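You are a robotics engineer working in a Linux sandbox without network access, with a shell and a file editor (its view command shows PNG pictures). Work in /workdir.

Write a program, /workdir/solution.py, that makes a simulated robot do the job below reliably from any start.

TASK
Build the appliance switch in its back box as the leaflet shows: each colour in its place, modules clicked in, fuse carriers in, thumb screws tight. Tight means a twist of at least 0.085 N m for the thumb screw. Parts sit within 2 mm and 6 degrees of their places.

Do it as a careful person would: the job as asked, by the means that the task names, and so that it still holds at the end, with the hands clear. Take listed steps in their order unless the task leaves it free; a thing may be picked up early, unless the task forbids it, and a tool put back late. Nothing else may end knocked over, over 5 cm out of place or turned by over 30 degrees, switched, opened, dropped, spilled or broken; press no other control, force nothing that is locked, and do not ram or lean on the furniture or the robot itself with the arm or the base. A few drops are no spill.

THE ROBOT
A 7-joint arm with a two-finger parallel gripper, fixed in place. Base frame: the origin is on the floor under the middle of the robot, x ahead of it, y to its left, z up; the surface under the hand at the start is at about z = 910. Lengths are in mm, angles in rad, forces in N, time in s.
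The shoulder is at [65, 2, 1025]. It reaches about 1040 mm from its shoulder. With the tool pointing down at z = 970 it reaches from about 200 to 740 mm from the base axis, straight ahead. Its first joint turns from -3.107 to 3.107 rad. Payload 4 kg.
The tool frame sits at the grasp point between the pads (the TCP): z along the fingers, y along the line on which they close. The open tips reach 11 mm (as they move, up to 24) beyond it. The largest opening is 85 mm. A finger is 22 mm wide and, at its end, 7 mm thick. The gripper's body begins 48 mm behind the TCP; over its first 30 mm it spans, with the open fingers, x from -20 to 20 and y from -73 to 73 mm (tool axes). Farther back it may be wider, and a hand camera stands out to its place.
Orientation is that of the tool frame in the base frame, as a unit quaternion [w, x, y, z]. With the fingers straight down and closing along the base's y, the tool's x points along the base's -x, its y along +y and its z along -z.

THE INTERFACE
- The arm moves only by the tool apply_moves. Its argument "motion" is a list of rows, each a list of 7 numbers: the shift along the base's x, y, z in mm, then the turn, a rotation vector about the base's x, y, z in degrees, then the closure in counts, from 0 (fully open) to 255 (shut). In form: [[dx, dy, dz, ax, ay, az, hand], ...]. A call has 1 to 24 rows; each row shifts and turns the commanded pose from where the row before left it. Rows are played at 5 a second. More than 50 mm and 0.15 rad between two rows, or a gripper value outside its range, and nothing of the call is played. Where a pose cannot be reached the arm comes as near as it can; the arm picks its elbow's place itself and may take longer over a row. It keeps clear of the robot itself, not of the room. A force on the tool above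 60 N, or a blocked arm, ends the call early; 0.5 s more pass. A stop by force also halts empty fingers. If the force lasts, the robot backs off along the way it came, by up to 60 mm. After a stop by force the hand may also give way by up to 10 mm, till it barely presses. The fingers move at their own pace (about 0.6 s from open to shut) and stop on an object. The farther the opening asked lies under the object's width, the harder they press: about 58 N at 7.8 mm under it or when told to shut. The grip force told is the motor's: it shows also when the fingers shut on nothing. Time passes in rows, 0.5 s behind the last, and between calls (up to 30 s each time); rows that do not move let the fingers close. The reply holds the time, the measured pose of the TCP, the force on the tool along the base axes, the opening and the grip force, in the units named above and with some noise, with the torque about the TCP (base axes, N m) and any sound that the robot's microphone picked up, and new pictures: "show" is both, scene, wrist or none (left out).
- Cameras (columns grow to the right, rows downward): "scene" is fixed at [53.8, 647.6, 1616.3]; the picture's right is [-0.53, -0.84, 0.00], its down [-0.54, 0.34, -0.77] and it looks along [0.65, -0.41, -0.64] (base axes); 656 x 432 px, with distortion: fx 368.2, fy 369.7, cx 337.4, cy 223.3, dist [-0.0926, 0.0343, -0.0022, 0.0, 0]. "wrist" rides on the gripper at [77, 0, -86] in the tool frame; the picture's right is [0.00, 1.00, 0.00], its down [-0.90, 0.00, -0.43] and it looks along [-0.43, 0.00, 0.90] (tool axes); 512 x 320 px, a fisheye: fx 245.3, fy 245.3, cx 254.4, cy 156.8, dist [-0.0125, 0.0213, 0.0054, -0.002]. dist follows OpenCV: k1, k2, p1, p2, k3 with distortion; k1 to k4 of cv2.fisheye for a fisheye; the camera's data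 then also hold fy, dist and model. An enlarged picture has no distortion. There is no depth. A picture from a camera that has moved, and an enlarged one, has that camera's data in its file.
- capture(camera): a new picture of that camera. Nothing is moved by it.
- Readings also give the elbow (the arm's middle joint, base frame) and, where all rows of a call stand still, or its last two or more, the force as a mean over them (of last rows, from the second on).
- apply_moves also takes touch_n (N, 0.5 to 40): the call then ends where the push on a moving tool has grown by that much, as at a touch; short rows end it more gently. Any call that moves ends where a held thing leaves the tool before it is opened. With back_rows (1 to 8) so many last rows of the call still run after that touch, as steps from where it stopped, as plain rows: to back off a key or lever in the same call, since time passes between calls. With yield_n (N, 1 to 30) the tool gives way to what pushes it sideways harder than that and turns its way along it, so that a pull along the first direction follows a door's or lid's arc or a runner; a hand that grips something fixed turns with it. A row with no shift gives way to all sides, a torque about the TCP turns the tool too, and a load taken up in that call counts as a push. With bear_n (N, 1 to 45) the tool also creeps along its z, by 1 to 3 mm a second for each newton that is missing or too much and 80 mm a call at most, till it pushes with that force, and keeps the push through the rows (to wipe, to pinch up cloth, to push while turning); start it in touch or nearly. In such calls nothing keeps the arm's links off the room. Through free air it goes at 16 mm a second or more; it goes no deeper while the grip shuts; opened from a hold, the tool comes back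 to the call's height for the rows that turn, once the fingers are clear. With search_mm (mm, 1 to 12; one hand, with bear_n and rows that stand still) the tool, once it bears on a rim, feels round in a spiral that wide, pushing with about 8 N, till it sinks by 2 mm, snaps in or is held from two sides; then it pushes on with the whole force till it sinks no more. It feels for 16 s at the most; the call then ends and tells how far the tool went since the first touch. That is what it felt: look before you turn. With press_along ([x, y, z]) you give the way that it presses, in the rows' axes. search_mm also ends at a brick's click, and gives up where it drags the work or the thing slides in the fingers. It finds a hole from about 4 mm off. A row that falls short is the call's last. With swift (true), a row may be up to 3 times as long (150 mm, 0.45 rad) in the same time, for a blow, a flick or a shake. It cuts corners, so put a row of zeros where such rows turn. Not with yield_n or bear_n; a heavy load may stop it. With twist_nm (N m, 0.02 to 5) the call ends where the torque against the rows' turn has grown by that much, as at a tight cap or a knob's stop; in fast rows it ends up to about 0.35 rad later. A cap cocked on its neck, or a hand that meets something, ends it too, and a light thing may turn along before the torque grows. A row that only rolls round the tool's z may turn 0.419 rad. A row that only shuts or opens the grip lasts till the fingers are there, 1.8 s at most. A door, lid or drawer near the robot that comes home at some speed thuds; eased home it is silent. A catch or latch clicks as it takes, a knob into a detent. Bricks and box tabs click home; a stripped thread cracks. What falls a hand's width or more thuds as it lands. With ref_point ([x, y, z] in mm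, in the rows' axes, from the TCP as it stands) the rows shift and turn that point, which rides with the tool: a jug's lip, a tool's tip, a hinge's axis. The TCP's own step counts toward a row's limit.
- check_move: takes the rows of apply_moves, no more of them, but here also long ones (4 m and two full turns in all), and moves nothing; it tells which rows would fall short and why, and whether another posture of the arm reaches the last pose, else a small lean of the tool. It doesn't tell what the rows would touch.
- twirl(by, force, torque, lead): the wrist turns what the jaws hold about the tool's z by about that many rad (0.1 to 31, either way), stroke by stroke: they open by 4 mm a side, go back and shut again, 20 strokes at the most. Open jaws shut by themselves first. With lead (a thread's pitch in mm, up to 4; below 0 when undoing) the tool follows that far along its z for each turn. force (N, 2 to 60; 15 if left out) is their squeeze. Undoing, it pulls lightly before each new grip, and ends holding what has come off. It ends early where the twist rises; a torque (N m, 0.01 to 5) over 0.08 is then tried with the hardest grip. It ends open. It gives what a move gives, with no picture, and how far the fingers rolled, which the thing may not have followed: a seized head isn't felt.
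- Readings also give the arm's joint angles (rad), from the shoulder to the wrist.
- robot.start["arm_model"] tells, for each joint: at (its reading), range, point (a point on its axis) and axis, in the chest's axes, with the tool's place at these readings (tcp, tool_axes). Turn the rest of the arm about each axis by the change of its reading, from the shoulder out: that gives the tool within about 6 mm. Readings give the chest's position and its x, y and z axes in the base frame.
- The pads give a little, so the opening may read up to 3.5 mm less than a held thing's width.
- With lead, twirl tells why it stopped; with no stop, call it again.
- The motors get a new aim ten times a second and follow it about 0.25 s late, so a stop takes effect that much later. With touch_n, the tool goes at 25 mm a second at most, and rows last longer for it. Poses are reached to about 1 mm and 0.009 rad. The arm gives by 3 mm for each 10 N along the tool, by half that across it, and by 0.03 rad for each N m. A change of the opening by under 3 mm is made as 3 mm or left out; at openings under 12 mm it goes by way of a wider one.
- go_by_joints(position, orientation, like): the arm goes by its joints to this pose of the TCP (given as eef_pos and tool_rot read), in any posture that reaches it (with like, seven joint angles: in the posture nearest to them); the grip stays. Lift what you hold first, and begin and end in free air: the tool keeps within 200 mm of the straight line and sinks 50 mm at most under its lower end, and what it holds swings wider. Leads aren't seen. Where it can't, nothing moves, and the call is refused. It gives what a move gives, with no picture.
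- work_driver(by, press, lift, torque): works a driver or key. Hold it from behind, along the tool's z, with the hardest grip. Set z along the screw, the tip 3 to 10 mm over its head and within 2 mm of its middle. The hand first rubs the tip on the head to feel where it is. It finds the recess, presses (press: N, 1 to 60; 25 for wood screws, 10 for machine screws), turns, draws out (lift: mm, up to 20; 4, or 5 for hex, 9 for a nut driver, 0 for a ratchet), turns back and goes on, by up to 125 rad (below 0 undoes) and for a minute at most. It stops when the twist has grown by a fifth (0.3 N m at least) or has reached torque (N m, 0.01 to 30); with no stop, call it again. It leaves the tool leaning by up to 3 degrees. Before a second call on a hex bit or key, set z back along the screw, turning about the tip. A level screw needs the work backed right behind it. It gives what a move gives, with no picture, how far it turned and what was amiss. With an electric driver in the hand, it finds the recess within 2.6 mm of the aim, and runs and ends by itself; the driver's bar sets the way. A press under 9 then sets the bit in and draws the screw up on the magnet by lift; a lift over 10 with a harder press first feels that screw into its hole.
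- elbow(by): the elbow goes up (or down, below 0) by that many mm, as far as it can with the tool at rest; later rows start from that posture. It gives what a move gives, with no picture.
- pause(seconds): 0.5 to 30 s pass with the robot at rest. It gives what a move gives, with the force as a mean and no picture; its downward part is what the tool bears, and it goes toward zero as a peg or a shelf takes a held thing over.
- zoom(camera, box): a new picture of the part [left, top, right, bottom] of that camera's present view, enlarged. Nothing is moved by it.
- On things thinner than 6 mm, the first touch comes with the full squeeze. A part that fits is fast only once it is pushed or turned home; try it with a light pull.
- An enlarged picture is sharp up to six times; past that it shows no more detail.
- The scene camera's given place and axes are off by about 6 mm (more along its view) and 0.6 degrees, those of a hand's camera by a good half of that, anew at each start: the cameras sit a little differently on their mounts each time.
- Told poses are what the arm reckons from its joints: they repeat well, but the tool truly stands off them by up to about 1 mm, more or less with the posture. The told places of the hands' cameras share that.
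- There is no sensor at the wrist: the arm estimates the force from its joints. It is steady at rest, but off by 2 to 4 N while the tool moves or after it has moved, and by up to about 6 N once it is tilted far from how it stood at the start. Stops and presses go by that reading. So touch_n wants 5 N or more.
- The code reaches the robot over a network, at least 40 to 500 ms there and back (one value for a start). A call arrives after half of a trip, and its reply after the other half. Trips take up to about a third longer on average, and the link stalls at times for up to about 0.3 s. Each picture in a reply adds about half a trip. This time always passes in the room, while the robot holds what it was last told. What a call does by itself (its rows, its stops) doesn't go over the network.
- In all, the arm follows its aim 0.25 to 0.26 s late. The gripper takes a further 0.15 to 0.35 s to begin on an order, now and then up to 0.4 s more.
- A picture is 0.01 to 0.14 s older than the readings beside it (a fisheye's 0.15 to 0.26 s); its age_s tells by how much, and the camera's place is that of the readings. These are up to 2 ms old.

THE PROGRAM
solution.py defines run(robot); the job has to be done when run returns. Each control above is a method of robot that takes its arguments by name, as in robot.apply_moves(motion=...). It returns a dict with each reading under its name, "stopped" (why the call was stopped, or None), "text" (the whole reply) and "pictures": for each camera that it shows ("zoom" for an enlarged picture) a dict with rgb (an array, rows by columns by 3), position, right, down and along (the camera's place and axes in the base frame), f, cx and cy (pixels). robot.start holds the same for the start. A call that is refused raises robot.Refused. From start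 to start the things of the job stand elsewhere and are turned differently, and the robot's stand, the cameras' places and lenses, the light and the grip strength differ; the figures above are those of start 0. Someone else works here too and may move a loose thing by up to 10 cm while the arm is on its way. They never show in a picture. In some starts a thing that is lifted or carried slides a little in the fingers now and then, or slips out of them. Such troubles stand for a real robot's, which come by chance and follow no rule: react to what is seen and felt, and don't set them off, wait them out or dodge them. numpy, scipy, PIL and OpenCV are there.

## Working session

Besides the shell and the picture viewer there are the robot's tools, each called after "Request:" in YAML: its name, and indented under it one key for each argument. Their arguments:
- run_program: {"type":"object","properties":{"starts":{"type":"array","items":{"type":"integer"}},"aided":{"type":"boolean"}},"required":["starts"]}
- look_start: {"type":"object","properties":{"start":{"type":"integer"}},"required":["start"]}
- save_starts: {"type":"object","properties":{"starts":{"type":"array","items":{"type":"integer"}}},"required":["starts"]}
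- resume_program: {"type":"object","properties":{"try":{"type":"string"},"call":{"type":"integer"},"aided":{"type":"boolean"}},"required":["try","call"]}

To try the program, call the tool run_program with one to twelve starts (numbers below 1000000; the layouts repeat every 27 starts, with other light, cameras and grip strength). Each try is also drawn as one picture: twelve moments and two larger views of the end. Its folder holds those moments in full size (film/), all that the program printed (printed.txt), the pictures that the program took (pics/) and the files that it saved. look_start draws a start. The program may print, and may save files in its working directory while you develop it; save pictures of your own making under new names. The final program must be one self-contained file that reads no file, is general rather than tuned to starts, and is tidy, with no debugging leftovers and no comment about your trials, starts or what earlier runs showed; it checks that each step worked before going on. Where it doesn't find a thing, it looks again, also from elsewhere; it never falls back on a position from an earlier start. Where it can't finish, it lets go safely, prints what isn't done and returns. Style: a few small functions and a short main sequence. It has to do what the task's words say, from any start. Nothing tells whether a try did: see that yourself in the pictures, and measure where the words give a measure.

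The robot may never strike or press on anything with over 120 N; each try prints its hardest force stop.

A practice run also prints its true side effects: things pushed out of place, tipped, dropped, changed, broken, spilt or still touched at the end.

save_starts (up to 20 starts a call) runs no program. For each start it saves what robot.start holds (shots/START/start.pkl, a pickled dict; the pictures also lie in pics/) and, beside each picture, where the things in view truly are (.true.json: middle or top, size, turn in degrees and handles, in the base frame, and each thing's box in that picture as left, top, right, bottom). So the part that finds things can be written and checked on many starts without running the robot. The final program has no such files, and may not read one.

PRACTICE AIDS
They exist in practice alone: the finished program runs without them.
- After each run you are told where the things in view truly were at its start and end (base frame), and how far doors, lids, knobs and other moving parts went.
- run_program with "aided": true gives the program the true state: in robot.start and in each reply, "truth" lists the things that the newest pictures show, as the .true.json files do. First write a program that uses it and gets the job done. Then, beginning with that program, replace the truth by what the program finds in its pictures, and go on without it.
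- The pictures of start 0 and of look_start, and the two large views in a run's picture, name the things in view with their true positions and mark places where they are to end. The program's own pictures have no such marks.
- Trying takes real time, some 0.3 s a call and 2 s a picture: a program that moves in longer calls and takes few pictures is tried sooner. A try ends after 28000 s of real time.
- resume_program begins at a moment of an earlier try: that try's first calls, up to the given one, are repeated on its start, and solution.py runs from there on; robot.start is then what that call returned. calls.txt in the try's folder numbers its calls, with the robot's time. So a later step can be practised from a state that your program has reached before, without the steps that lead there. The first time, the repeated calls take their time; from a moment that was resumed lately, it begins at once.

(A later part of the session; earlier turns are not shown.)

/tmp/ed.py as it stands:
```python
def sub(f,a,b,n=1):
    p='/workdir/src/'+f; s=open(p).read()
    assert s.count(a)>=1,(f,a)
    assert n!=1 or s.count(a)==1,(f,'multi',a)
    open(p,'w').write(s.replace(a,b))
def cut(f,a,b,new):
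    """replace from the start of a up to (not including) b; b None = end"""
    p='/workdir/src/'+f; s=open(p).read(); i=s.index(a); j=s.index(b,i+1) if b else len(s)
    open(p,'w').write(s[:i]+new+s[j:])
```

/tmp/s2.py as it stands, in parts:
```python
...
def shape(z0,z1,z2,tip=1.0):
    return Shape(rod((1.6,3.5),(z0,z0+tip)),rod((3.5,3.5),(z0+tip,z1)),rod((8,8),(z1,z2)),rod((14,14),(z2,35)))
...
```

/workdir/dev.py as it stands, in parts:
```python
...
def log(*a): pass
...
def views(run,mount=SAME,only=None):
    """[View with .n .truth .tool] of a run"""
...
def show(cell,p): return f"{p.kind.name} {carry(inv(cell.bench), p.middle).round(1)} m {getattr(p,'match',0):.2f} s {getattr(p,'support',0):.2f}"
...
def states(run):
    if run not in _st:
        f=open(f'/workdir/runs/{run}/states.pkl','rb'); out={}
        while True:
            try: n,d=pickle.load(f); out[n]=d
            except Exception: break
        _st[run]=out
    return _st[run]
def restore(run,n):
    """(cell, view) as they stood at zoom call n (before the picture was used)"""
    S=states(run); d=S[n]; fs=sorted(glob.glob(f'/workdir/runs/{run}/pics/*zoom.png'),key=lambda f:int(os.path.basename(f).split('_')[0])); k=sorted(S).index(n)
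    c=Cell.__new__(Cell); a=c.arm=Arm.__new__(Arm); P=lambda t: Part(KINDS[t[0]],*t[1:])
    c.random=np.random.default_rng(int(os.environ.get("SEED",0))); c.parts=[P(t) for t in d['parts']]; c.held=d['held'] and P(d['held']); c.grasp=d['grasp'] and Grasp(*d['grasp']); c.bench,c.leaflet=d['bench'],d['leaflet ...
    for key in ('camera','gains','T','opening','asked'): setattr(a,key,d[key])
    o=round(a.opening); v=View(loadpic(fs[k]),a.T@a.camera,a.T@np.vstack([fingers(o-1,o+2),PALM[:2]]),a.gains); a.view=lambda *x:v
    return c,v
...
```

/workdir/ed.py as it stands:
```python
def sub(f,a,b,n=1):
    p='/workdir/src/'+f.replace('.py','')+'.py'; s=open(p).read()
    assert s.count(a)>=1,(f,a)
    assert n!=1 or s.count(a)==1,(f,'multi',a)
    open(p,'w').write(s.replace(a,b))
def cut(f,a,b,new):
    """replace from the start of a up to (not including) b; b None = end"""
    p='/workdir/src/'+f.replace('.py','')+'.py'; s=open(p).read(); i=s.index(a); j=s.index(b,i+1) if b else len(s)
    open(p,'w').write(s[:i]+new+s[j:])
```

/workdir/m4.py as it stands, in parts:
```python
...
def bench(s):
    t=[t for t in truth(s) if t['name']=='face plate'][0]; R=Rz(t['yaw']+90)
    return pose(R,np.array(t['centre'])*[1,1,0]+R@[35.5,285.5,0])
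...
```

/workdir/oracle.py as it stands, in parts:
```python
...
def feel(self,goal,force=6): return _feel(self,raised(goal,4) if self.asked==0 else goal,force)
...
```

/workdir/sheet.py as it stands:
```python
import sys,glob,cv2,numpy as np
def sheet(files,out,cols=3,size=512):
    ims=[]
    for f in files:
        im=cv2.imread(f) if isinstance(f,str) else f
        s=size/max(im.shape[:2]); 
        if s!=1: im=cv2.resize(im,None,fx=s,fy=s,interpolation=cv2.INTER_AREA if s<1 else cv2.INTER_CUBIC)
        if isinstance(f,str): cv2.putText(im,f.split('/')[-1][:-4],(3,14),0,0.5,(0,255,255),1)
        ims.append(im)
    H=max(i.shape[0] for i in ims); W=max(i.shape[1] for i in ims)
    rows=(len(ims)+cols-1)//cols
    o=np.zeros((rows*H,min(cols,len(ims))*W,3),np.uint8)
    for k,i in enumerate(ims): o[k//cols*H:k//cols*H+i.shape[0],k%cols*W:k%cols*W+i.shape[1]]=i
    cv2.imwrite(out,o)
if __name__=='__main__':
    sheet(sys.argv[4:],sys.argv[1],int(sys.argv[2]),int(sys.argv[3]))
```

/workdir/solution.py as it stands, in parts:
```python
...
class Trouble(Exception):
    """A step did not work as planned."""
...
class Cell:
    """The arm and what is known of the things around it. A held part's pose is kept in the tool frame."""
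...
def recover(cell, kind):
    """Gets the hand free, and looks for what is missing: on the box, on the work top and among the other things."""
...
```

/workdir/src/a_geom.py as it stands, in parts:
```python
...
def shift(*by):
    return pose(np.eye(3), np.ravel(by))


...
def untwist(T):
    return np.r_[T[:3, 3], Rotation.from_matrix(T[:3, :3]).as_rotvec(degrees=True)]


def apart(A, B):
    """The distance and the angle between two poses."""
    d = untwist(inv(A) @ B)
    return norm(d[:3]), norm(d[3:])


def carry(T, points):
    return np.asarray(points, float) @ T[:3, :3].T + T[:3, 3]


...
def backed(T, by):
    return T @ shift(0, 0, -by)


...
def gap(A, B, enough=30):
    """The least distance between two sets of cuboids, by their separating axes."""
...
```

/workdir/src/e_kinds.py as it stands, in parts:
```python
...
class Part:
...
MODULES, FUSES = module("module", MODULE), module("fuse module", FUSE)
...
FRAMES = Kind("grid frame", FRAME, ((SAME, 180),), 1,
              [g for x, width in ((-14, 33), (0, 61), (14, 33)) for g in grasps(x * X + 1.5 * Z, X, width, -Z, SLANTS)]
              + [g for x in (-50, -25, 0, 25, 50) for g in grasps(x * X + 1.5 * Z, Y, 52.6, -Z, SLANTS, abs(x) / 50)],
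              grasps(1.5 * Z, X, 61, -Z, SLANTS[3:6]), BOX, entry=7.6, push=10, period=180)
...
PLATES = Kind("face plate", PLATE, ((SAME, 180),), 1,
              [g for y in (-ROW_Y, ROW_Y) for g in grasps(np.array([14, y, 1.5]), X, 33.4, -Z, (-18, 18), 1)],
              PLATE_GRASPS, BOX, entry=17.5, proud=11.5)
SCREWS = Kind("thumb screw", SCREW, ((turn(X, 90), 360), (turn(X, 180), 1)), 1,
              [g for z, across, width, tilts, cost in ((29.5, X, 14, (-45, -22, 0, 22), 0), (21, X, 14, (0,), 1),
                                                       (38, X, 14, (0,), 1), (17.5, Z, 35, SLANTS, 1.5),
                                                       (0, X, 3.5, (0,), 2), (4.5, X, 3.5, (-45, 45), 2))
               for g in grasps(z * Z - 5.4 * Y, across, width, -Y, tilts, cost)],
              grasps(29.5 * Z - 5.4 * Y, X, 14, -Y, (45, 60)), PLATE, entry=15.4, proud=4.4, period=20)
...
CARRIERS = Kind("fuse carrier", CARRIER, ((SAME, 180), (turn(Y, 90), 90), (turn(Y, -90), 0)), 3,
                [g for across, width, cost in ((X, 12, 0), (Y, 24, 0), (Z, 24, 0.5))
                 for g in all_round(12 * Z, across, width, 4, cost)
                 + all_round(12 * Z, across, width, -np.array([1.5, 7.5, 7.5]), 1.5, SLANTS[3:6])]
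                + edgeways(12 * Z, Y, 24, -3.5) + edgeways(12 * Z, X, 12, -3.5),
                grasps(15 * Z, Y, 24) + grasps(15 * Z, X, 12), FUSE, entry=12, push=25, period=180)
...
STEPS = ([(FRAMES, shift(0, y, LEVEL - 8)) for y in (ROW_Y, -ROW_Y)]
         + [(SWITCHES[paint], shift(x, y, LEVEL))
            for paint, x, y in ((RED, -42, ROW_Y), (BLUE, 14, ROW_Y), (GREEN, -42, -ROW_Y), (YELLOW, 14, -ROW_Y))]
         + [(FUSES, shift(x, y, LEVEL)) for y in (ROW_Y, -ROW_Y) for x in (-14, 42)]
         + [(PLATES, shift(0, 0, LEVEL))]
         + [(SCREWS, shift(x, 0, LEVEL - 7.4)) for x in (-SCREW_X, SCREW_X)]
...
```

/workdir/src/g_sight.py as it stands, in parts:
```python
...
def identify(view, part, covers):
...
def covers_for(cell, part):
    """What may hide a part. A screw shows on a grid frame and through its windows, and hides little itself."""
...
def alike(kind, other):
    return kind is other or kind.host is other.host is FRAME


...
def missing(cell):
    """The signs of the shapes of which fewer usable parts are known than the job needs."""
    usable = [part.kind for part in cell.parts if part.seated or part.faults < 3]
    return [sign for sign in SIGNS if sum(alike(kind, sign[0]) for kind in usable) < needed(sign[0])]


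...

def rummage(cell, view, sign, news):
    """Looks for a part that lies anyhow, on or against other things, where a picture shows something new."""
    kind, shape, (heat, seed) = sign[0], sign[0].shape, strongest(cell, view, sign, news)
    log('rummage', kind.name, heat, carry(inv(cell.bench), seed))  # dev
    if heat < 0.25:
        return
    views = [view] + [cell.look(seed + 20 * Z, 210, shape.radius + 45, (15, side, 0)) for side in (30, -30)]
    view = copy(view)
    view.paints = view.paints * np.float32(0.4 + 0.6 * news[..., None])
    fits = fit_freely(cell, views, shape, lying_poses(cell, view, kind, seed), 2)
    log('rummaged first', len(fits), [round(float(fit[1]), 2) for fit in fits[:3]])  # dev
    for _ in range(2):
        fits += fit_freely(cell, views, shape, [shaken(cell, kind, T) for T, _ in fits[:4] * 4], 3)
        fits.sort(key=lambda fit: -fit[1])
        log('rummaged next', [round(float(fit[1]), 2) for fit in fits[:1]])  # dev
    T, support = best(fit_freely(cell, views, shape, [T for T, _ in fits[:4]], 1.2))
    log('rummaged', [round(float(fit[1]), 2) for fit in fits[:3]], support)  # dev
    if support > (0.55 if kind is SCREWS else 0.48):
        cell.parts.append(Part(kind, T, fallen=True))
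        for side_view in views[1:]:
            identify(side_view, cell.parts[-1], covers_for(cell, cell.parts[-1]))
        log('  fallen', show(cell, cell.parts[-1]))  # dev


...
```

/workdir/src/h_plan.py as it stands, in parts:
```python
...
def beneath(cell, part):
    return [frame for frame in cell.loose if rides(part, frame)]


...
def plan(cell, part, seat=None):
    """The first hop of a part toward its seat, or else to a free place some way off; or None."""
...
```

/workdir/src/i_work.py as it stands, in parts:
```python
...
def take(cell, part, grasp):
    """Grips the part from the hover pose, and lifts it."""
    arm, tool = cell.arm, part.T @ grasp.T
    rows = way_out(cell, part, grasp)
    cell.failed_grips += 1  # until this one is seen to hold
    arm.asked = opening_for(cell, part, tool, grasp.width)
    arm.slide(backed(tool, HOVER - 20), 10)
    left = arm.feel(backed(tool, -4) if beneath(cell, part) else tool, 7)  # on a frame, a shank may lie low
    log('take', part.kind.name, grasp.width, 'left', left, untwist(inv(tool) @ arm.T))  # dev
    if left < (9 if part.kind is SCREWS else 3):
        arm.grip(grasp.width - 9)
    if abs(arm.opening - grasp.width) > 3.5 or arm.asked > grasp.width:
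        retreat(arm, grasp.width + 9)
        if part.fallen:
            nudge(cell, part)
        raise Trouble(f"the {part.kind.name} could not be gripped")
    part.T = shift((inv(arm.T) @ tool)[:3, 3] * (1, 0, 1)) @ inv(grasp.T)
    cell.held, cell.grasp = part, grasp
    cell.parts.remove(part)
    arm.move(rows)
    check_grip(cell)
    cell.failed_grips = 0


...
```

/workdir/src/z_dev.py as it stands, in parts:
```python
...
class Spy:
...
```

```bash
cd /workdir; cat > /tmp/t1.py <<'E'
from dev import *
S=states('031_start155')
for n in (189,197,203,205,232,244):
    if n in S:
        c,v=restore('031_start155',n)
        print(n,[(p.kind.name,carry(inv(c.bench),p.middle).round(0).tolist(),p.seated) for p in c.parts if p.kind in (FRAMES,SCREWS)])
c,v=restore('031_start155',244)
fr=[p for p in c.loose if p.kind is FRAMES]
seat=c.bench@STEPS[1][1]
print('with both', [bool(plan(c,p,seat)) for p in fr])
print('overlap', gap(fr[0].cuboids, fr[1].cuboids))
c.parts.remove(fr[0])
print('with one', bool(plan(c,fr[1],seat)))
E
./rx /tmp/t1.py 2>&1 | tail -20 || true; cat rx; grep -v "\]    \." runs/031_start155/log.txt | awk -F'[][ ]' '$2<=170' | grep "TROUBLE\|take\|nudge" | cut -c1-200; cat src/e_kinds.py; grep -n "def feel" -A22 src/d_arm.py
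```

```text
189 [('grid frame', [111.0, 176.0, 4.0], False), ('thumb screw', [113.0, 44.0, 7.0], False), ('grid frame', [-0.0, 31.0, 46.0], True), ('thumb screw', [165.0, 165.0, 7.0], False)]
197 [('grid frame', [111.0, 178.0, 4.0], False), ('thumb screw', [114.0, 47.0, 7.0], False), ('grid frame', [-0.0, 31.0, 46.0], True), ('thumb screw', [163.0, 168.0, 7.0], False)]
203 [('grid frame', [111.0, 178.0, 4.0], False), ('thumb screw', [115.0, 45.0, 7.0], False), ('grid frame', [-0.0, 31.0, 46.0], True), ('grid frame', [111.0, 178.0, 3.0], False)]
205 [('grid frame', [111.0, 178.0, 4.0], False), ('thumb screw', [113.0, 44.0, 7.0], False), ('grid frame', [-0.0, 31.0, 46.0], True), ('grid frame', [111.0, 178.0, 3.0], False), ('thumb screw', [165.0, 164.0, 7.0], False)]
232 [('grid frame', [111.0, 178.0, 4.0], False), ('thumb screw', [114.0, 47.0, 7.0], False), ('grid frame', [-0.0, 31.0, 46.0], True), ('grid frame', [111.0, 178.0, 3.0], False), ('thumb screw', [191.0, 134.0, 7.0], False)]
244 [('grid frame', [111.0, 178.0, 4.0], False), ('thumb screw', [114.0, 47.0, 7.0], False), ('grid frame', [-0.0, 31.0, 46.0], True), ('grid frame', [111.0, 178.0, 3.0], False), ('thumb screw', [-180.0, 140.0, 7.0], False)]
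with both [False, False]
overlap -7.867842418256796
with one True
#!/bin/bash
# rx script args : run a /tmp script from /workdir
f=$1; shift; cd /workdir; python3 -c "import sys; sys.argv=['']+sys.argv[1:]; exec(open('$f').read())" "$@"
[57 143s] take thumb screw 3.5 left 9.9 [ 0.7  -0.03 -5.87  0.04 -0.12  0.05]
[59 146s] TROUBLE the thumb screw could not be gripped 
[67 170s] take thumb screw 3.5 left 10.07 [ 1.12 -0.42 -6.    0.04  0.21  0.11]
[69 173s] TROUBLE the thumb screw could not be gripped 
[74 186s] take grid frame 61 left 0.51 [-0.47  0.05 -0.19 -0.22  0.04 -0.02]
[93 228s] take thumb screw 3.5 left 9.79 [ 0.29 -0.3  -5.78  0.09 -0.19  0.02]
[95 231s] TROUBLE the thumb screw could not be gripped 
[166 457s] take thumb screw 3.5 left 10.03 [ 0.01  0.15 -6.02  0.09 -0.15 -0.02]
[168 460s] TROUBLE the thumb screw could not be gripped 
# ---------------------------------------------------------------- the parts

@dataclass(frozen=True, eq=False)
class Grasp:
    T: np.ndarray  # the tool's pose in the part's frame
    width: float
    cost: float


@dataclass(frozen=True, eq=False)
class Kind:
    name: str
    shape: Shape
    rests: tuple  # the ways in which it can lie, each with the period of its turn about the vertical
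    steady: int  # how many of those it may be put down in
    grasps: list  # to move it about
    finals: list  # to put it into its seat
    host: Shape  # what it goes into
    entry: float  # how far above its seat it meets the host
    push: float = 0
    proud: float = 0  # how far above its seat it is let go
    period: int = 360  # the turn that leaves it the same in its seat


@dataclass(eq=False)
class Part:
    kind: Kind
    T: np.ndarray
    seated: bool = False
    sure: bool = False  # whether it has been seen from close by
    fallen: bool = False  # whether it lies anyhow, on or against other things
    faults: int = 0  # how often it could not be fitted
    felt: float = 0  # how far above its seat it was last felt

    @property
    def middle(self):
        return carry(self.T, self.kind.shape.middle)

    @property
    def cuboids(self):
        return self.T @ self.kind.shape.cuboids


SLANTS = (-60, -45, -32, -18, 0, 18, 32, 45, 60)
AWKWARD = 2  # the cost from which on a grasp may not hold


def grasps(point, across, width, way=-Z, tilts=(0,), cost=0):
    """Grasps that close along across, and come in along way with the fingers' leading corners to the point."""
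    found = []
    for tilt, y in product(tilts, (across, -across)):
        z = carry(turn(across, tilt), way)
        side = z - (z @ way) * way
        found.append(Grasp(aimed(point + 11 * (side - norm(side) * way) - tip_reach(width) * z, z, y), width, cost))
    return found


def all_round(centre, across, width, reach, cost=0, tilts=SLANTS):
    """Grasps that come in over each side of a part, and reach so far beyond its centre."""
    return [grasp for way in (X, Y, Z, -X, -Y, -Z) if not way @ across
            for grasp in grasps(centre + reach * way, across, width, way, tilts, cost)]


def edgeways(centre, across, width, reach):
    """Grasps that come in over the edges of a part, by which it can be rolled onto its next side."""
    ways = [carry(turn(across, angle), np.roll(across, 1)) for angle in range(45, 360, 90)]
    return [grasp for way in ways for grasp in grasps(centre + reach * way, across, width, way, (-13, 0, 13), 1)]


def module(name, shape):
    top = shape.corners[:, 2].max()
    return Kind(name, shape, ((turn(Y, -84.3), 360), (SAME, 180), (turn(X, 81.5), 360), (turn(Y, 180), 180)), 2,
                all_round(Z, Y, 42, 8) + all_round(Z, X, 26, 8, 0.3)
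                + all_round((top - 22) / 2 * Z, Z, top + 22, 7, 1.5)
                + grasps(Z + 7 * X, Y, 42, -X, SLANTS[3:6], 1.5) + edgeways(Z, Y, 42, 4)
                + [g for y in (-10, 0, 10) for g in grasps(y * Y + 6 * Z, X, 21, -Z, SLANTS[1:-1], 2)],
                grasps(3 * Z, Y, 32), FRAME, entry=22, push=40)


MODULES, FUSES = module("module", MODULE), module("fuse module", FUSE)
LABELS = {RED: "OVEN", BLUE: "FRIDGE", GREEN: "WASHER", YELLOW: "HOOD"}
SWITCHES = {paint: module(f"{name} switch", SWITCH)
            for paint, name in ((RED, "red"), (BLUE, "blue"), (GREEN, "green"), (YELLOW, "yellow"))}
FRAMES = Kind("grid frame", FRAME, ((SAME, 180),), 1,
              [g for x, width in ((-14, 33), (0, 61), (14, 33)) for g in grasps(x * X + 1.5 * Z, X, width, -Z, SLANTS)]
              + [g for x in (-50, -25, 0, 25, 50) for g in grasps(x * X + 1.5 * Z, Y, 52.6, -Z, SLANTS, abs(x) / 50)],
              grasps(1.5 * Z, X, 61, -Z, SLANTS[3:6]), BOX, entry=7.6, push=10, period=180)
PLATE_GRASPS = [g for y in (-ROW_Y, ROW_Y) for g in grasps(np.array([14, y, 2.5]), X, 33.4)]
PLATES = Kind("face plate", PLATE, ((SAME, 180),), 1,
              [g for y in (-ROW_Y, ROW_Y) for g in grasps(np.array([14, y, 1.5]), X, 33.4, -Z, (-18, 18), 1)],
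              PLATE_GRASPS, BOX, entry=17.5, proud=11.5)
SCREWS = Kind("thumb screw", SCREW, ((turn(X, 90), 360), (turn(X, 180), 1)), 1,
              [g for z, across, width, tilts, cost in ((29.5, X, 14, (-45, -22, 0, 22), 0), (21, X, 14, (0,), 1),
                                                       (38, X, 14, (0,), 1), (17.5, Z, 35, SLANTS, 1.5),
                                                       (0, X, 3.5, (0,), 2), (4.5, X, 3.5, (-45, 45), 2))
               for g in grasps(z * Z - 5.4 * Y, across, width, -Y, tilts, cost)],
              grasps(29.5 * Z - 5.4 * Y, X, 14, -Y, (45, 60)), PLATE, entry=15.4, proud=4.4, period=20)
ON_RAIL = turn(X, 105), 360  # the rest of a screw whose shank lies on a grid frame
CARRIERS = Kind("fuse carrier", CARRIER, ((SAME, 180), (turn(Y, 90), 90), (turn(Y, -90), 0)), 3,
                [g for across, width, cost in ((X, 12, 0), (Y, 24, 0), (Z, 24, 0.5))
                 for g in all_round(12 * Z, across, width, 4, cost)
                 + all_round(12 * Z, across, width, -np.array([1.5, 7.5, 7.5]), 1.5, SLANTS[3:6])]
                + edgeways(12 * Z, Y, 24, -3.5) + edgeways(12 * Z, X, 12, -3.5),
                grasps(15 * Z, Y, 24) + grasps(15 * Z, X, 12), FUSE, entry=12, push=25, period=180)
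BOXES = Kind("back box", BOX, (), 0, [], [], None, 0)

LEVEL = 49.5  # of the grid frames' top
STEPS = ([(FRAMES, shift(0, y, LEVEL - 8)) for y in (ROW_Y, -ROW_Y)]
         + [(SWITCHES[paint], shift(x, y, LEVEL))
            for paint, x, y in ((RED, -42, ROW_Y), (BLUE, 14, ROW_Y), (GREEN, -42, -ROW_Y), (YELLOW, 14, -ROW_Y))]
         + [(FUSES, shift(x, y, LEVEL)) for y in (ROW_Y, -ROW_Y) for x in (-14, 42)]
         + [(PLATES, shift(0, 0, LEVEL))]
         + [(SCREWS, shift(x, 0, LEVEL - 7.4)) for x in (-SCREW_X, SCREW_X)]
         + [(CARRIERS, shift(x, y, LEVEL + 2)) for y in (ROW_Y, -ROW_Y) for x in (-14, 42)])


def laid(shape, R, point):
    """The shape turned by R, with its middle over the point and its underside level with it."""
    T = R @ shift(-shape.middle)
    return shift(point - carry(T, shape.corners)[:, 2].min() * Z) @ T
112:    def feel(self, goal, force=6):
113-        """Goes straight toward the goal until it touches something. Gives the way that is left."""
114-        self.play(line(self.aim, goal, 20), touch_n=force)
115-        return apart(self.T, goal)[0]
116-
117-    def bear(self, force, rows, **options):
118-        """Pushes straight down. Tells whether something was heard to snap in."""
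119-        self.play([self.aim] * rows, bear_n=force, press_along=[0, 0, -1], **options)
120-        return "snap" in self.reply["text"]
121-
122-    def wiggle(self, force, radius):
123-        """Pushes down while the tool goes round its place in a widening circle."""
124-        rows = [shift(radius * min(1, k / 8) * turn(Z, 45 * k)[:3, 0]) @ self.aim for k in range(1, 17)]
125-        self.play(rows + [self.aim] * 2, bear_n=force, press_along=[0, 0, -1])
126-
127-    def grip(self, opening):
128-        self.asked = min(max(opening, 0), 85)
129-        self.play([self.aim])
130-
131-    def unwind(self):
132-        """Spins the hand to the middle of its range."""
133-        for _ in range(2):
134-            self.slide(self.aim @ turn(Z, np.degrees(self.reply["joint angles"][6]) * 0.9))
```

```bash
cd /workdir; cat /tmp/extra.py; cat build.py; cat > /tmp/fix1.py <<'E'
from ed import *
sub('i_work', """    left = arm.feel(backed(tool, -4) if beneath(cell, part) else tool, 7)  # on a frame, a shank may lie low
    log('take', part.kind.name, grasp.width, 'left', left, untwist(inv(tool) @ arm.T))  # dev
    if left < (9 if part.kind is SCREWS else 3):
""", """    arm.feel(backed(tool, -4) if beneath(cell, part) else tool, 7)  # on a frame, a shank may lie low
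    log('take', part.kind.name, grasp.width, untwist(inv(tool) @ arm.T))  # dev
    if apart(arm.T, tool)[0] < (9 if part.kind is SCREWS else 3):
""")
sub('e_kinds', """        return self.T @ self.kind.shape.cuboids

""", """        return self.T @ self.kind.shape.cuboids

    @property
    def usable(self):
        return self.seated or self.faults < 3

""")
sub('g_sight', """    usable = [part.kind for part in cell.parts if part.seated or part.faults < 3]
""", """    usable = [part.kind for part in cell.parts if part.usable]
""")
sub('g_sight', """    if support > (0.55 if kind is SCREWS else 0.48):
        cell.parts.append(Part(kind, T, fallen=True))
        for side_view in views[1:]:
            identify(side_view, cell.parts[-1], covers_for(cell, cell.parts[-1]))
        log('  fallen', show(cell, cell.parts[-1]))  # dev
""", """    if support > (0.55 if kind is SCREWS else 0.48):
        add_fallen(cell, Part(kind, T, fallen=True), views[1:])
""")
sub('g_sight', """def rummage(cell, view, sign, news):
""", """def add_fallen(cell, found, views):
    \"\"\"Notes a part that was found lying anyhow, unless it is one that is known and usable.\"\"\"
    same = [part for part in cell.parts if alike(part.kind, found.kind) and gap(part.cuboids, found.cuboids) < -5]
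    log('  same', [show(cell, part) for part in same])  # dev
    if not any(part.usable for part in same):
        cell.parts = [part for part in cell.parts if part not in same] + [found]
        for view in views:
            identify(view, found, covers_for(cell, found))
        log('  fallen', show(cell, found))  # dev


def rummage(cell, view, sign, news):
""")
E
./rx /tmp/fix1.py; diff -r src old/src_030; cat > /tmp/t2.py <<'E'
from dev import *
for k in (FRAMES,MODULES,CARRIERS,SCREWS,PLATES):
    c=k.shape.cuboids
    print(k.name, round(k.shape.radius), [round(float(gap(c, shift(*d)@c)),1) for d in ((0,0,0),(1,1,1),(0,0,2),(28,0,0),(0,0,8),(2,2,2))])
E
./rx /tmp/t2.py; grep -n "def best" -A4 src/*.py
```

```text
_fit_part = fit_part
def fit_part(cell, kind, seat):
    if kind is not FRAMES: raise Trouble("the test ends after the frames")
    _fit_part(cell, kind, seat)
import sys,glob
mode=sys.argv[1] if len(sys.argv)>1 else 'dev'
files=sorted(glob.glob('/workdir/src/[a-y]_*.py'))
s=''.join(open(f).read().rstrip()+'\n\n\n' for f in files)
if mode=='final': s='\n'.join(l for l in s.split('\n') if not l.endswith('# dev')).rstrip()+'\n'
else: s+=(open(sys.argv[2]).read() if len(sys.argv)>2 else '')+'\n'+open('/workdir/src/z_dev.py').read()
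compile(s,'solution.py','exec'); open('/workdir/solution.py','w').write(s); print(mode,len(s.split('\n')),'lines')
diff -r src/e_kinds.py old/src_030/e_kinds.py
43,46d42
<     @property
<     def usable(self):
<         return self.seated or self.faults < 3
< 
diff -r src/g_sight.py old/src_030/g_sight.py
160c160
<     usable = [part.kind for part in cell.parts if part.usable]
---
>     usable = [part.kind for part in cell.parts if part.seated or part.faults < 3]
243,253d242
< def add_fallen(cell, found, views):
<     """Notes a part that was found lying anyhow, unless it is one that is known and usable."""
<     same = [part for part in cell.parts if alike(part.kind, found.kind) and gap(part.cuboids, found.cuboids) < -5]
<     log('  same', [show(cell, part) for part in same])  # dev
<     if not any(part.usable for part in same):
<         cell.parts = [part for part in cell.parts if part not in same] + [found]
<         for view in views:
<             identify(view, found, covers_for(cell, found))
<         log('  fallen', show(cell, found))  # dev
< 
< 
272c261,264
<         add_fallen(cell, Part(kind, T, fallen=True), views[1:])
---
>         cell.parts.append(Part(kind, T, fallen=True))
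>         for side_view in views[1:]:
>             identify(side_view, cell.parts[-1], covers_for(cell, cell.parts[-1]))
>         log('  fallen', show(cell, cell.parts[-1]))  # dev
diff -r src/i_work.py old/src_030/i_work.py
27,29c27,29
<     arm.feel(backed(tool, -4) if beneath(cell, part) else tool, 7)  # on a frame, a shank may lie low
<     log('take', part.kind.name, grasp.width, untwist(inv(tool) @ arm.T))  # dev
<     if apart(arm.T, tool)[0] < (9 if part.kind is SCREWS else 3):
---
>     left = arm.feel(backed(tool, -4) if beneath(cell, part) else tool, 7)  # on a frame, a shank may lie low
>     log('take', part.kind.name, grasp.width, 'left', left, untwist(inv(tool) @ arm.T))  # dev
>     if left < (9 if part.kind is SCREWS else 3):
grid frame 70 [-7.9, -6.9, -6.0, -7.8, 0.0, -5.9]
module 31 [-20.0, -19.0, -18.0, 2.0, -12.0, -18.0]
fuse carrier 18 [-12.0, -11.0, -12.0, 15.8, -12.0, -10.0]
thumb screw 20 [-10.6, -9.6, -8.6, 13.9, -8.0, -8.6]
face plate 103 [-8.0, -7.0, -6.0, -8.0, -0.0, -6.0]
src/c_vision.py:198:def best(fits):
src/c_vision.py-199-    return max(fits, key=lambda fit: fit[1], default=(None, 0))
src/c_vision.py-200-
src/c_vision.py-201-
src/c_vision.py-202-def likeliest(fits):
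```

```bash
cd /workdir; cat > /tmp/extra2.py <<'E'
class Halt(BaseException): pass
_fit_part, _travel, _run0 = fit_part, Cell.travel, run
def fit_part(cell, kind, seat):
    if kind is not FRAMES: raise Trouble("the test ends after the frames")
    if any(p.seated and p.kind is FRAMES for p in cell.parts):
        for p in cell.loose:
            if p.kind is FRAMES: p.faults = 3
        recover(cell, kind)
        log('after recover', [(show(cell, p), p.faults, p.seated) for p in cell.parts if p.kind is FRAMES])
    _fit_part(cell, kind, seat)
def travel(self, goal):
    if Spy.n > 260: raise Halt
    return _travel(self, goal)
Cell.travel = travel
def run(robot):
    try: _run0(robot)
    except Halt: print('halt')
E
python3 build.py final && python3 /tmp/lint.py; awk 'length>120' solution.py | wc -l; timeout 500 python3 oracle.py 3 2>&1 | tail -3; python3 build.py dev /tmp/extra2.py
```

```text
final 1731 lines
unused def run
[]
0
3 None hops 35 sim 797 cpu 22
dev 1824 lines
```

Request:
run_program:
  starts: [155,158]
  aided: true

```text
start 155: the program ran to its end; ended at 438 s after 163 calls; force stops 0; side effects: none; picture: runs/032_start155/film.png
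truly, at the start (base frame, mm): grid frame middle [701.0, 173.0, 914.0], turned -152.0 degrees; grid frame middle [573.0, 282.0, 914.0], turned -21.0 degrees; fuse carrier middle [307.0, 521.0, 922.0], turned -121.0 degrees; fuse carrier middle [442.0, 150.0, 922.0], turned 126.0 degrees; fuse carrier middle [193.0, 578.0, 922.0], turned -113.0 degrees; fuse carrier middle [316.0, 388.0, 922.0], turned 143.0 degrees; face plate middle [550.0, 6.0, 936.0], turned -45.0 degrees; red switch module middle [233.0, 391.0, 923.0], turned 101.0 degrees; fuse module middle [54.0, 411.0, 923.0], turned 45.0 degrees; blue switch module middle [133.0, 538.0, 923.0], turned -41.0 degrees; fuse module middle [400.0, 391.0, 923.0], turned 123.0 degrees; green switch module middle [138.0, 350.0, 923.0], turned -82.0 degrees; fuse module middle [241.0, 544.0, 923.0], turned 32.0 degrees; yellow switch module middle [171.0, 471.0, 923.0], turned 65.0 degrees; fuse module middle [205.0, 247.0, 923.0], turned 58.0 degrees; thumb screw middle [596.0, 239.0, 919.0], turned -68.0 degrees
truly, at the end (base frame, mm): grid frame middle [351.0, 210.0, 956.0], turned -45.0 degrees; grid frame middle [395.0, 253.0, 956.0], turned 135.0 degrees; fuse carrier middle [307.0, 521.0, 922.0], turned -121.0 degrees; fuse carrier middle [442.0, 150.0, 922.0], turned 126.0 degrees; fuse carrier middle [193.0, 578.0, 922.0], turned -113.0 degrees; fuse carrier middle [316.0, 388.0, 922.0], turned 143.0 degrees; face plate middle [550.0, 6.0, 936.0], turned -45.0 degrees; red switch module middle [233.0, 391.0, 923.0], turned 101.0 degrees; fuse module middle [54.0, 411.0, 923.0], turned 45.0 degrees; blue switch module middle [133.0, 538.0, 923.0], turned -41.0 degrees; fuse module middle [400.0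, 391.0, 923.0], turned 123.0 degrees; green switch module middle [138.0, 350.0, 923.0], turned -82.0 degrees; fuse module middle [241.0, 544.0, 923.0], turned 32.0 degrees; yellow switch module middle [171.0, 471.0, 923.0], turned 65.0 degrees; fuse module middle [205.0, 247.0, 923.0], turned 58.0 degrees; thumb screw middle [555.0, 184.0, 915.0], turned -147.0 degrees
Stopped, as the test ends after the frames. Not fitted: red switch, blue switch, green switch, yellow switch, fuse module, fuse module, fuse module, fuse module, face plate, thumb screw, thumb screw, fuse carrier, fuse carrier, fuse carrier, fuse carrier

start 158: the program ran to its end; ended at 425 s after 173 calls; force stops 0; side effects: none; picture: runs/032_start158/film.png
truly, at the start (base frame, mm): grid frame middle [462.0, -80.0, 914.0], turned -5.0 degrees; grid frame middle [635.0, -82.0, 914.0], turned 10.0 degrees; fuse carrier middle [486.0, 489.0, 922.0], turned 78.0 degrees; fuse carrier middle [422.0, -9.0, 922.0], turned 134.0 degrees; fuse carrier middle [500.0, 320.0, 922.0], turned -11.0 degrees; fuse carrier middle [683.0, 339.0, 922.0], turned -23.0 degrees; face plate middle [493.0, -235.0, 936.0], turned -90.0 degrees; red switch module middle [431.0, 251.0, 923.0], turned 7.0 degrees; fuse module middle [507.0, 256.0, 923.0], turned -136.0 degrees; blue switch module middle [695.0, 15.0, 923.0], turned -15.0 degrees; fuse module middle [650.0, 124.0, 923.0], turned -105.0 degrees; green switch module middle [592.0, 380.0, 923.0], turned -20.0 degrees; fuse module middle [609.0, 295.0, 923.0], turned 145.0 degrees; yellow switch module middle [553.0, 188.0, 923.0], turned 174.0 degrees; fuse module middle [464.0, 417.0, 923.0], turned -57.0 degrees; thumb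 screw middle [694.0, -58.0, 924.0], turned 25.0 degrees
truly, at the end (base frame, mm): grid frame middle [497.0, 50.0, 956.0], turned 90.0 degrees; grid frame middle [559.0, 50.0, 956.0], turned 90.0 degrees; fuse carrier middle [486.0, 489.0, 922.0], turned 78.0 degrees; fuse carrier middle [422.0, -9.0, 922.0], turned 134.0 degrees; fuse carrier middle [500.0, 320.0, 922.0], turned -11.0 degrees; fuse carrier middle [683.0, 339.0, 922.0], turned -23.0 degrees; face plate middle [493.0, -235.0, 936.0], turned -90.0 degrees; red switch module middle [431.0, 251.0, 923.0], turned 7.0 degrees; fuse module middle [507.0, 256.0, 923.0], turned -136.0 degrees; blue switch module middle [695.0, 15.0, 923.0], turned -15.0 degrees; fuse module middle [650.0, 124.0, 923.0], turned -105.0 degrees; green switch module middle [592.0, 380.0, 923.0], turned -20.0 degrees; fuse module middle [609.0, 295.0, 923.0], turned 145.0 degrees; yellow switch module middle [553.0, 188.0, 923.0], turned 174.0 degrees; fuse module middle [464.0, 417.0, 923.0], turned -57.0 degrees; thumb screw middle [709.0, -174.0, 917.0], turned -152.0 degrees
Stopped, as the test ends after the frames. Not fitted: red switch, blue switch, green switch, yellow switch, fuse module, fuse module, fuse module, fuse module, face plate, thumb screw, thumb screw, fuse carrier, fuse carrier, fuse carrier, fuse carrier
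```

```bash
cd /workdir; for s in 155 158; do echo == $s; grep -v "\]    \." runs/032_start$s/log.txt | grep "TROUBLE\|take\|nudge\|same\|fallen\|after recover\|rummaged \[\|put down\|stands\|thumb" | cut -c1-260 | head -60; done
```

```text
== 155
[18 38s]   new thumb screw [149.7 162.7  11.3] up [ 0.   1.  -0.2] m 0.39 s 0.57  | thumb  err [-1.9 -1.   2.3]
[30 66s]   new thumb screw [112.3  43.8   7.1] up [-0.  1.  0.] m 0.55 s 0.55  | thumb  err [-113.   -57.5   -1.9]
[32 69s]   seen thumb screw [149.7 162.7  11.3] up [ 0.   1.  -0.2] m 0.10 s 0.54  | thumb  err [-1.9 -1.   2.3]
[32 69s]   seen thumb screw [115.4  44.6   7.1] up [0. 1. 0.] m 0.50 s 0.50  | thumb  err [-110.2  -59.1   -1.9]
[38 80s]   seen thumb screw [149.2 164.    7.1] up [0. 1. 0.] m 0.53 s 0.53  | thumb  err [-1.3  0.3 -2. ]
[40 83s]   seen thumb screw [147.8 164.    7. ] up [ 0.  1. -0.] m 0.46 s 0.53  | thumb  err [-2.3  1.3 -2. ]
[40 83s]   seen thumb screw [111.6  46.7   7.2] up [0. 1. 0.] m 0.32 s 0.55  | thumb  err [-111.3  -54.9   -1.9]
[42 86s]   seen thumb screw [149.5 163.2   7. ] up [ 0.  1. -0.] m 0.51 s 0.50  | thumb  err [-1.6 -0.5 -2. ]
[44 90s]   seen thumb screw [112.9  44.4   7.1] up [0. 1. 0.] m 0.43 s 0.56  | thumb  err [-112.1  -57.5   -1.9]
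[52 103s]   seen thumb screw [151.5 164.2   7.1] up [ 0.  1. -0.] m 0.43 s 0.48  | thumb  err [ 0.5 -1.2 -2. ]
[52 103s] plan thumb screw [(0, 34, 3.2), (6, 34, 3.2)] 45
[54 108s]   seen thumb screw [150.9 163.6   7. ] up [-0.  1. -0.] m 0.44 s 0.57  | thumb  err [-0.4 -1.2 -2. ]
[56 113s] take thumb screw 3.5 [-0.44 -0.39 -6.16  0.09  0.09  0.07]
[60 122s] put down thumb screw -0.94 [176.95  95.65   7.07  61.86 -79.75 -79.75]
[66 133s] take grid frame 61 [-0.03  0.37  0.59 -0.03  0.26  0.14]
[79 156s] stands grid frame [-0.14  0.9  -0.52  1.02 -0.02 -0.02] 0.7
[87 168s]   seen thumb screw [113.3  45.4   7.2] up [0. 1. 0.] m 0.56 s 0.52  | thumb  err [-70.1  -2.1   2.2]
[87 168s]   seen thumb screw [160.  100.    7.1] up [0. 1. 0.] m 0.36 s 0.38  | thumb  err [1.6 2.8 2. ]
[99 201s]   seen thumb screw [160.  100.    7.1] up [0. 1. 0.] m 0.17 s 0.43  | thumb  err [1.6 2.8 2. ]
[101 204s]   seen thumb screw [112.5  47.2   7.2] up [0. 1. 0.] m 0.33 s 0.53  | thumb  err [-69.4  -0.2   2.2]
[101 204s]   seen thumb screw [160.6  98.9   7.1] up [-0.  1. -0.] m 0.37 s 0.56  | thumb  err [1.2 1.6 2.1]
[103 208s]   seen thumb screw [162.8  97.9   7. ] up [-0.  1. -0.] m 0.47 s 0.46  | thumb  err [ 2.  -0.7  2. ]
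[109 219s]   seen thumb screw [115.7  46.    7.2] up [0. 1. 0.] m 0.50 s 0.53  | thumb  err [-68.   -3.3   2.1]
[109 219s]   seen thumb screw [163.2  95.7   6.9] up [-0.  1.  0.] m 0.56 s 0.59  | thumb  err [ 0.7 -2.4  1.8]
[113 228s] rummaged [0.15, 0.14, 0.14] 0.14
[117 264s] rummaged [0.2, 0.18, 0.18] 0.2
[121 305s] rummaged [0.49, 0.48, 0.48] 0.48
[121 305s]   same ['grid frame [ 0.  31.  45.5] up [0. 0. 1.] m 0.54 s 0.87  | grid f err [ 0.3 -0.1 -0.5]']
[133 374s]   seen thumb screw [115.   44.9   7.1] up [0. 1. 0.] m 0.51 s 0.47  | thumb  err [-69.2  -3.6   2.1]
[133 374s]   seen thumb screw [162.9  97.    6.8] up [-0.  1.  0.] m 0.51 s 0.52  | thumb  err [ 1.5 -1.4  1.8]
[135 381s]   seen thumb screw [115.4  47.2   7.2] up [ 0.  1. -0.] m 0.50 s 0.46  | thumb  err [-67.4  -2.3   2.2]
[135 381s]   seen thumb screw [163.7  93.8   6.7] up [-0.  1.  0.] m 0.46 s 0.59  | thumb  err [-0.2 -4.2  1.7]
[137 385s]   seen thumb screw [114.1  51.3   7.1] up [ 0.  1. -0.] m 0.41 s 0.57  | thumb  err [-65.4   1.5   2.1]
[137 385s]   seen thumb screw [164.1  95.1   6.7] up [-0.  1.  0.] m 0.42 s 0.56  | thumb  err [ 0.9 -3.6  1.7]
[139 389s]   seen thumb screw [163.6  97.1   6.8] up [-0.  1.  0.] m 0.62 s 0.46  | thumb  err [ 2.  -1.8  1.7]
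[143 397s]   seen thumb screw [111.8  47.4   7.1] up [ 0.  1. -0.] m 0.56 s 0.61  | thumb  err [-69.7   0.4   2.1]
[143 397s]   seen thumb screw [162.6  97.1   6.8] up [-0.  1.  0.] m 0.63 s 0.42  | thumb  err [ 1.3 -1.1  1.8]
[145 400s]   seen thumb screw [111.6  45.7   7.2] up [ 0.  1. -0.] m 0.56 s 0.54  | thumb  err [-71.1  -0.6   2.1]
[145 400s]   seen thumb screw [162.6  97.1   6.8] up [-0.  1.  0.] m 0.41 s 0.37  | thumb  err [ 1.3 -1.1  1.8]
[145 400s] after recover [('grid frame [271.5 191.6   4.4] up [-0.  0.  1.] m 0.64 s 0.84  | grid f err [-1.  -1.8  0.3]', 3, False), ('grid frame [ 0.  31.  45.5] up [0. 0. 1.] m 0.54 s 0.87  | grid f err [ 0.3 -0.1 -0.5]', 0, True)]
[149 414s] take grid frame 61 [-0.49 -0.82 -0.3   0.09  0.02  0.19]
[162 437s] stands grid frame [ 1.49  1.   -0.73  0.64 -1.   -0.24] 0.78
== 158
[18 35s]   new thumb screw [110.7 168.2   7. ] up [-0.  1.  0.] m 0.44 s 0.59  | thumb  err [ 2.7 -2.1 -7.1]
[30 60s]   new thumb screw [225.2  96.3   7.1] up [0. 1. 0.] m 0.50 s 0.67  | thumb  err [ -68.7 -116.8   -7.1]
[32 63s]   seen thumb screw [106.8 164.9  11.4] up [-0.   1.  -0.3] m 0.45 s 0.48  | thumb  err [-0.6  1.9 -2.7]
[32 63s]   seen thumb screw [226.9  94.5   7.1] up [ 0.  1. -0.] m 0.46 s 0.49  | thumb  err [ -70.5 -118.5   -7. ]
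[34 68s]   seen thumb screw [227.   93.5   7.1] up [ 0.  1. -0.] m 0.47 s 0.49  | thumb  err [ -71.6 -118.6   -7. ]
[36 71s]   seen thumb screw [230.1  95.8   7.1] up [-0.  1. -0.] m 0.54 s 0.66  | thumb  err [ -69.2 -121.7   -7.1]
[40 76s]   seen thumb screw [108.5 166.5  11.4] up [-0.   1.  -0.3] m 0.27 s 0.42  | thumb  err [ 1.1  0.2 -2.7]
[40 76s]   seen thumb screw [230.5  95.9   7.1] up [ 0.  1. -0.] m 0.57 s 0.51  | thumb  err [ -69.1 -122.1   -7.1]
[40 76s]   inside thumb screw [230.5  95.9   7.1] up [ 0.  1. -0.] m 0.57 s 0.51  | thumb  err [ -69.1 -122.1   -7.1]
[42 80s]   seen thumb screw [108.3 165.7  11.3] up [-0.   1.  -0.3] m 0.42 s 0.52  | thumb  err [ 0.2  0.4 -2.8]
[50 92s]   seen thumb screw [107.4 165.7  11.3] up [-0.   1.  -0.3] m 0.53 s 0.52  | thumb  err [ 0.2  1.3 -2.8]
[50 92s]   new thumb screw [225.7  96.3   7.1] up [ 0.  1. -0.] m 0.67 s 0.75  | thumb  err [ -68.7 -117.3   -7.1]
[62 115s]   seen thumb screw [108.1 166.6  11.4] up [-0.   1.  -0.3] m 0.36 s 0.45  | thumb  err [ 1.1  0.6 -2.7]
[62 115s]   seen thumb screw [225.9  96.    7.1] up [ 0.  1. -0.] m 0.64 s 0.76  | thumb  err [ -69.1 -117.4   -7. ]
[62 115s] plan thumb screw [(0, 37, 3.6), (14, 37, 3.5)] 46
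[64 120s]   seen thumb screw [108.3 165.9  11.4] up [-0.   1.  -0.3] m 0.49 s 0.54  | thumb  err [ 0.4  0.4 -2.8]
[66 124s] take thumb screw 3.5 [ 1.89  0.18  2.54 -0.27  0.08 -0.07]
[70 133s] put down thumb screw -1.13 [204.81 171.31   7.07  52.53  90.58  90.57]
[74 138s]   seen thumb screw [225.9  96.5   7.2] up [ 0.  1. -0.] m 0.56 s 0.57  | thumb  err [-83.5  -1.5   0. ]
[76 141s]   seen thumb screw [225.8  97.    7.3] up [ 0.  1. -0.] m 0.51 s 0.59  | thumb  err [-83.1  -1.4   0.1]
[78 146s] take grid frame 61 [-0.12 -0.27  0.49 -0.04  0.08 -0.05]
[90 164s] stands grid frame [-0.24  0.38  0.79  0.08  1.6   0.28] 0.74
[97 169s]   seen thumb screw [225.3  95.6   7.2] up [0. 1. 0.] m 0.60 s 0.64  | thumb  err [-84.4  -0.9   0. ]
[111 203s]   seen thumb screw [224.4  96.3   7.1] up [0. 1. 0.] m 0.59 s 0.56  | thumb  err [-83.8   0.   -0. ]
[111 203s]   seen thumb screw [223.6 181.4   7.2] up [0. 1. 0.] m 0.59 s 0.45  | thumb  err [1.4 1.1 0. ]
[113 207s]   seen thumb screw [224.4  95.6   7.1] up [0. 1. 0.] m 0.50 s 0.48  | thumb  err [-84.4  -0.   -0. ]
[113 207s]   seen thumb screw [225.7 179.8   7.1] up [0. 1. 0.] m 0.43 s 0.56  | thumb  err [-0.2 -1.  -0. ]
[115 210s]   seen thumb screw [225.4 180.7   7.2] up [0. 1. 0.] m 0.62 s 0.63  | thumb  err [ 0.7 -0.6  0. ]
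[117 214s]   seen thumb screw [225.9  95.4   7.1] up [0. 1. 0.] m 0.45 s 0.48  | thumb  err [-84.7  -1.5  -0.1]
[117 214s]   seen thumb screw [223.8 178.2   7.1] up [-0.  1.  0.] m 0.49 s 0.55  | thumb  err [-1.9  0.9 -0.1]
[119 218s]   seen thumb screw [226.   94.8   7. ] up [0. 1. 0.] m 0.48 s 0.48  | thumb  err [-85.3  -1.6  -0.1]
[119 218s]   seen thumb screw [223.2 179.1   7.1] up [-0.  1.  0.] m 0.46 s 0.53  | thumb  err [-1.   1.5 -0.1]
[123 229s] rummaged [0.25, 0.24, 0.24] 0.25
[127 265s] rummaged [] 0
[131 298s] rummaged [] 0
[147 370s]   seen thumb screw [224.   95.5   7. ] up [0. 1. 0.] m 0.34 s 0.53  | thumb  err [-84.5   0.5  -0.1]
[147 370s]   seen thumb screw [221.3 179.4   7.1] up [-0.  1.  0.] m 0.47 s 0.59  | thumb  err [-0.6  3.4 -0. ]
[149 375s]   seen thumb screw [226.   92.9   6.8] up [0. 1. 0.] m 0.54 s 0.61  | thumb  err [-87.2  -1.6  -0.3]
[149 375s]   seen thumb screw [224.  179.1   7.1] up [-0.  1.  0.] m 0.38 s 0.47  | thumb  err [-1.   0.8 -0.1]
[151 380s]   seen thumb screw [226.3 179.5   7.1] up [-0.  1.  0.] m 0.63 s 0.55  | thumb  err [-0.5 -1.5 -0.1]
[153 383s]   seen thumb screw [225.1 181.9   7.1] up [-0.  1.  0.] m 0.64 s 0.61  | thumb  err [ 1.9 -0.4 -0. ]
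[155 388s]   seen thumb screw [226.   95.9   6.9] up [0. 1. 0.] m 0.54 s 0.53  | thumb  err [-84.1  -1.6  -0.3]
[155 388s]   seen thumb screw [224.6 180.4   7.1] up [-0.  1.  0.] m 0.62 s 0.52  | thumb  err [ 0.4  0.1 -0. ]
[155 388s] after recover [('grid frame [131.  -66.9   4.3] up [-0.  0.  1.] m 0.57 s 0.94  | grid f err [-0.3 -1.2  0.2]', 3, False), ('grid frame [-0.  31.  45.5] up [0. 0. 1.] m 0.49 s 0.89  | grid f err [ 0.1  0.2 -0.6]', 0, True)]
[159 398s] take grid frame 61 [ 0.03 -0.15 -0.03  0.13 -0.02  0.02]
[171 418s] stands grid frame [ 0.69  0.85 -0.69  0.64 -1.05 -0.42] 0.82
```

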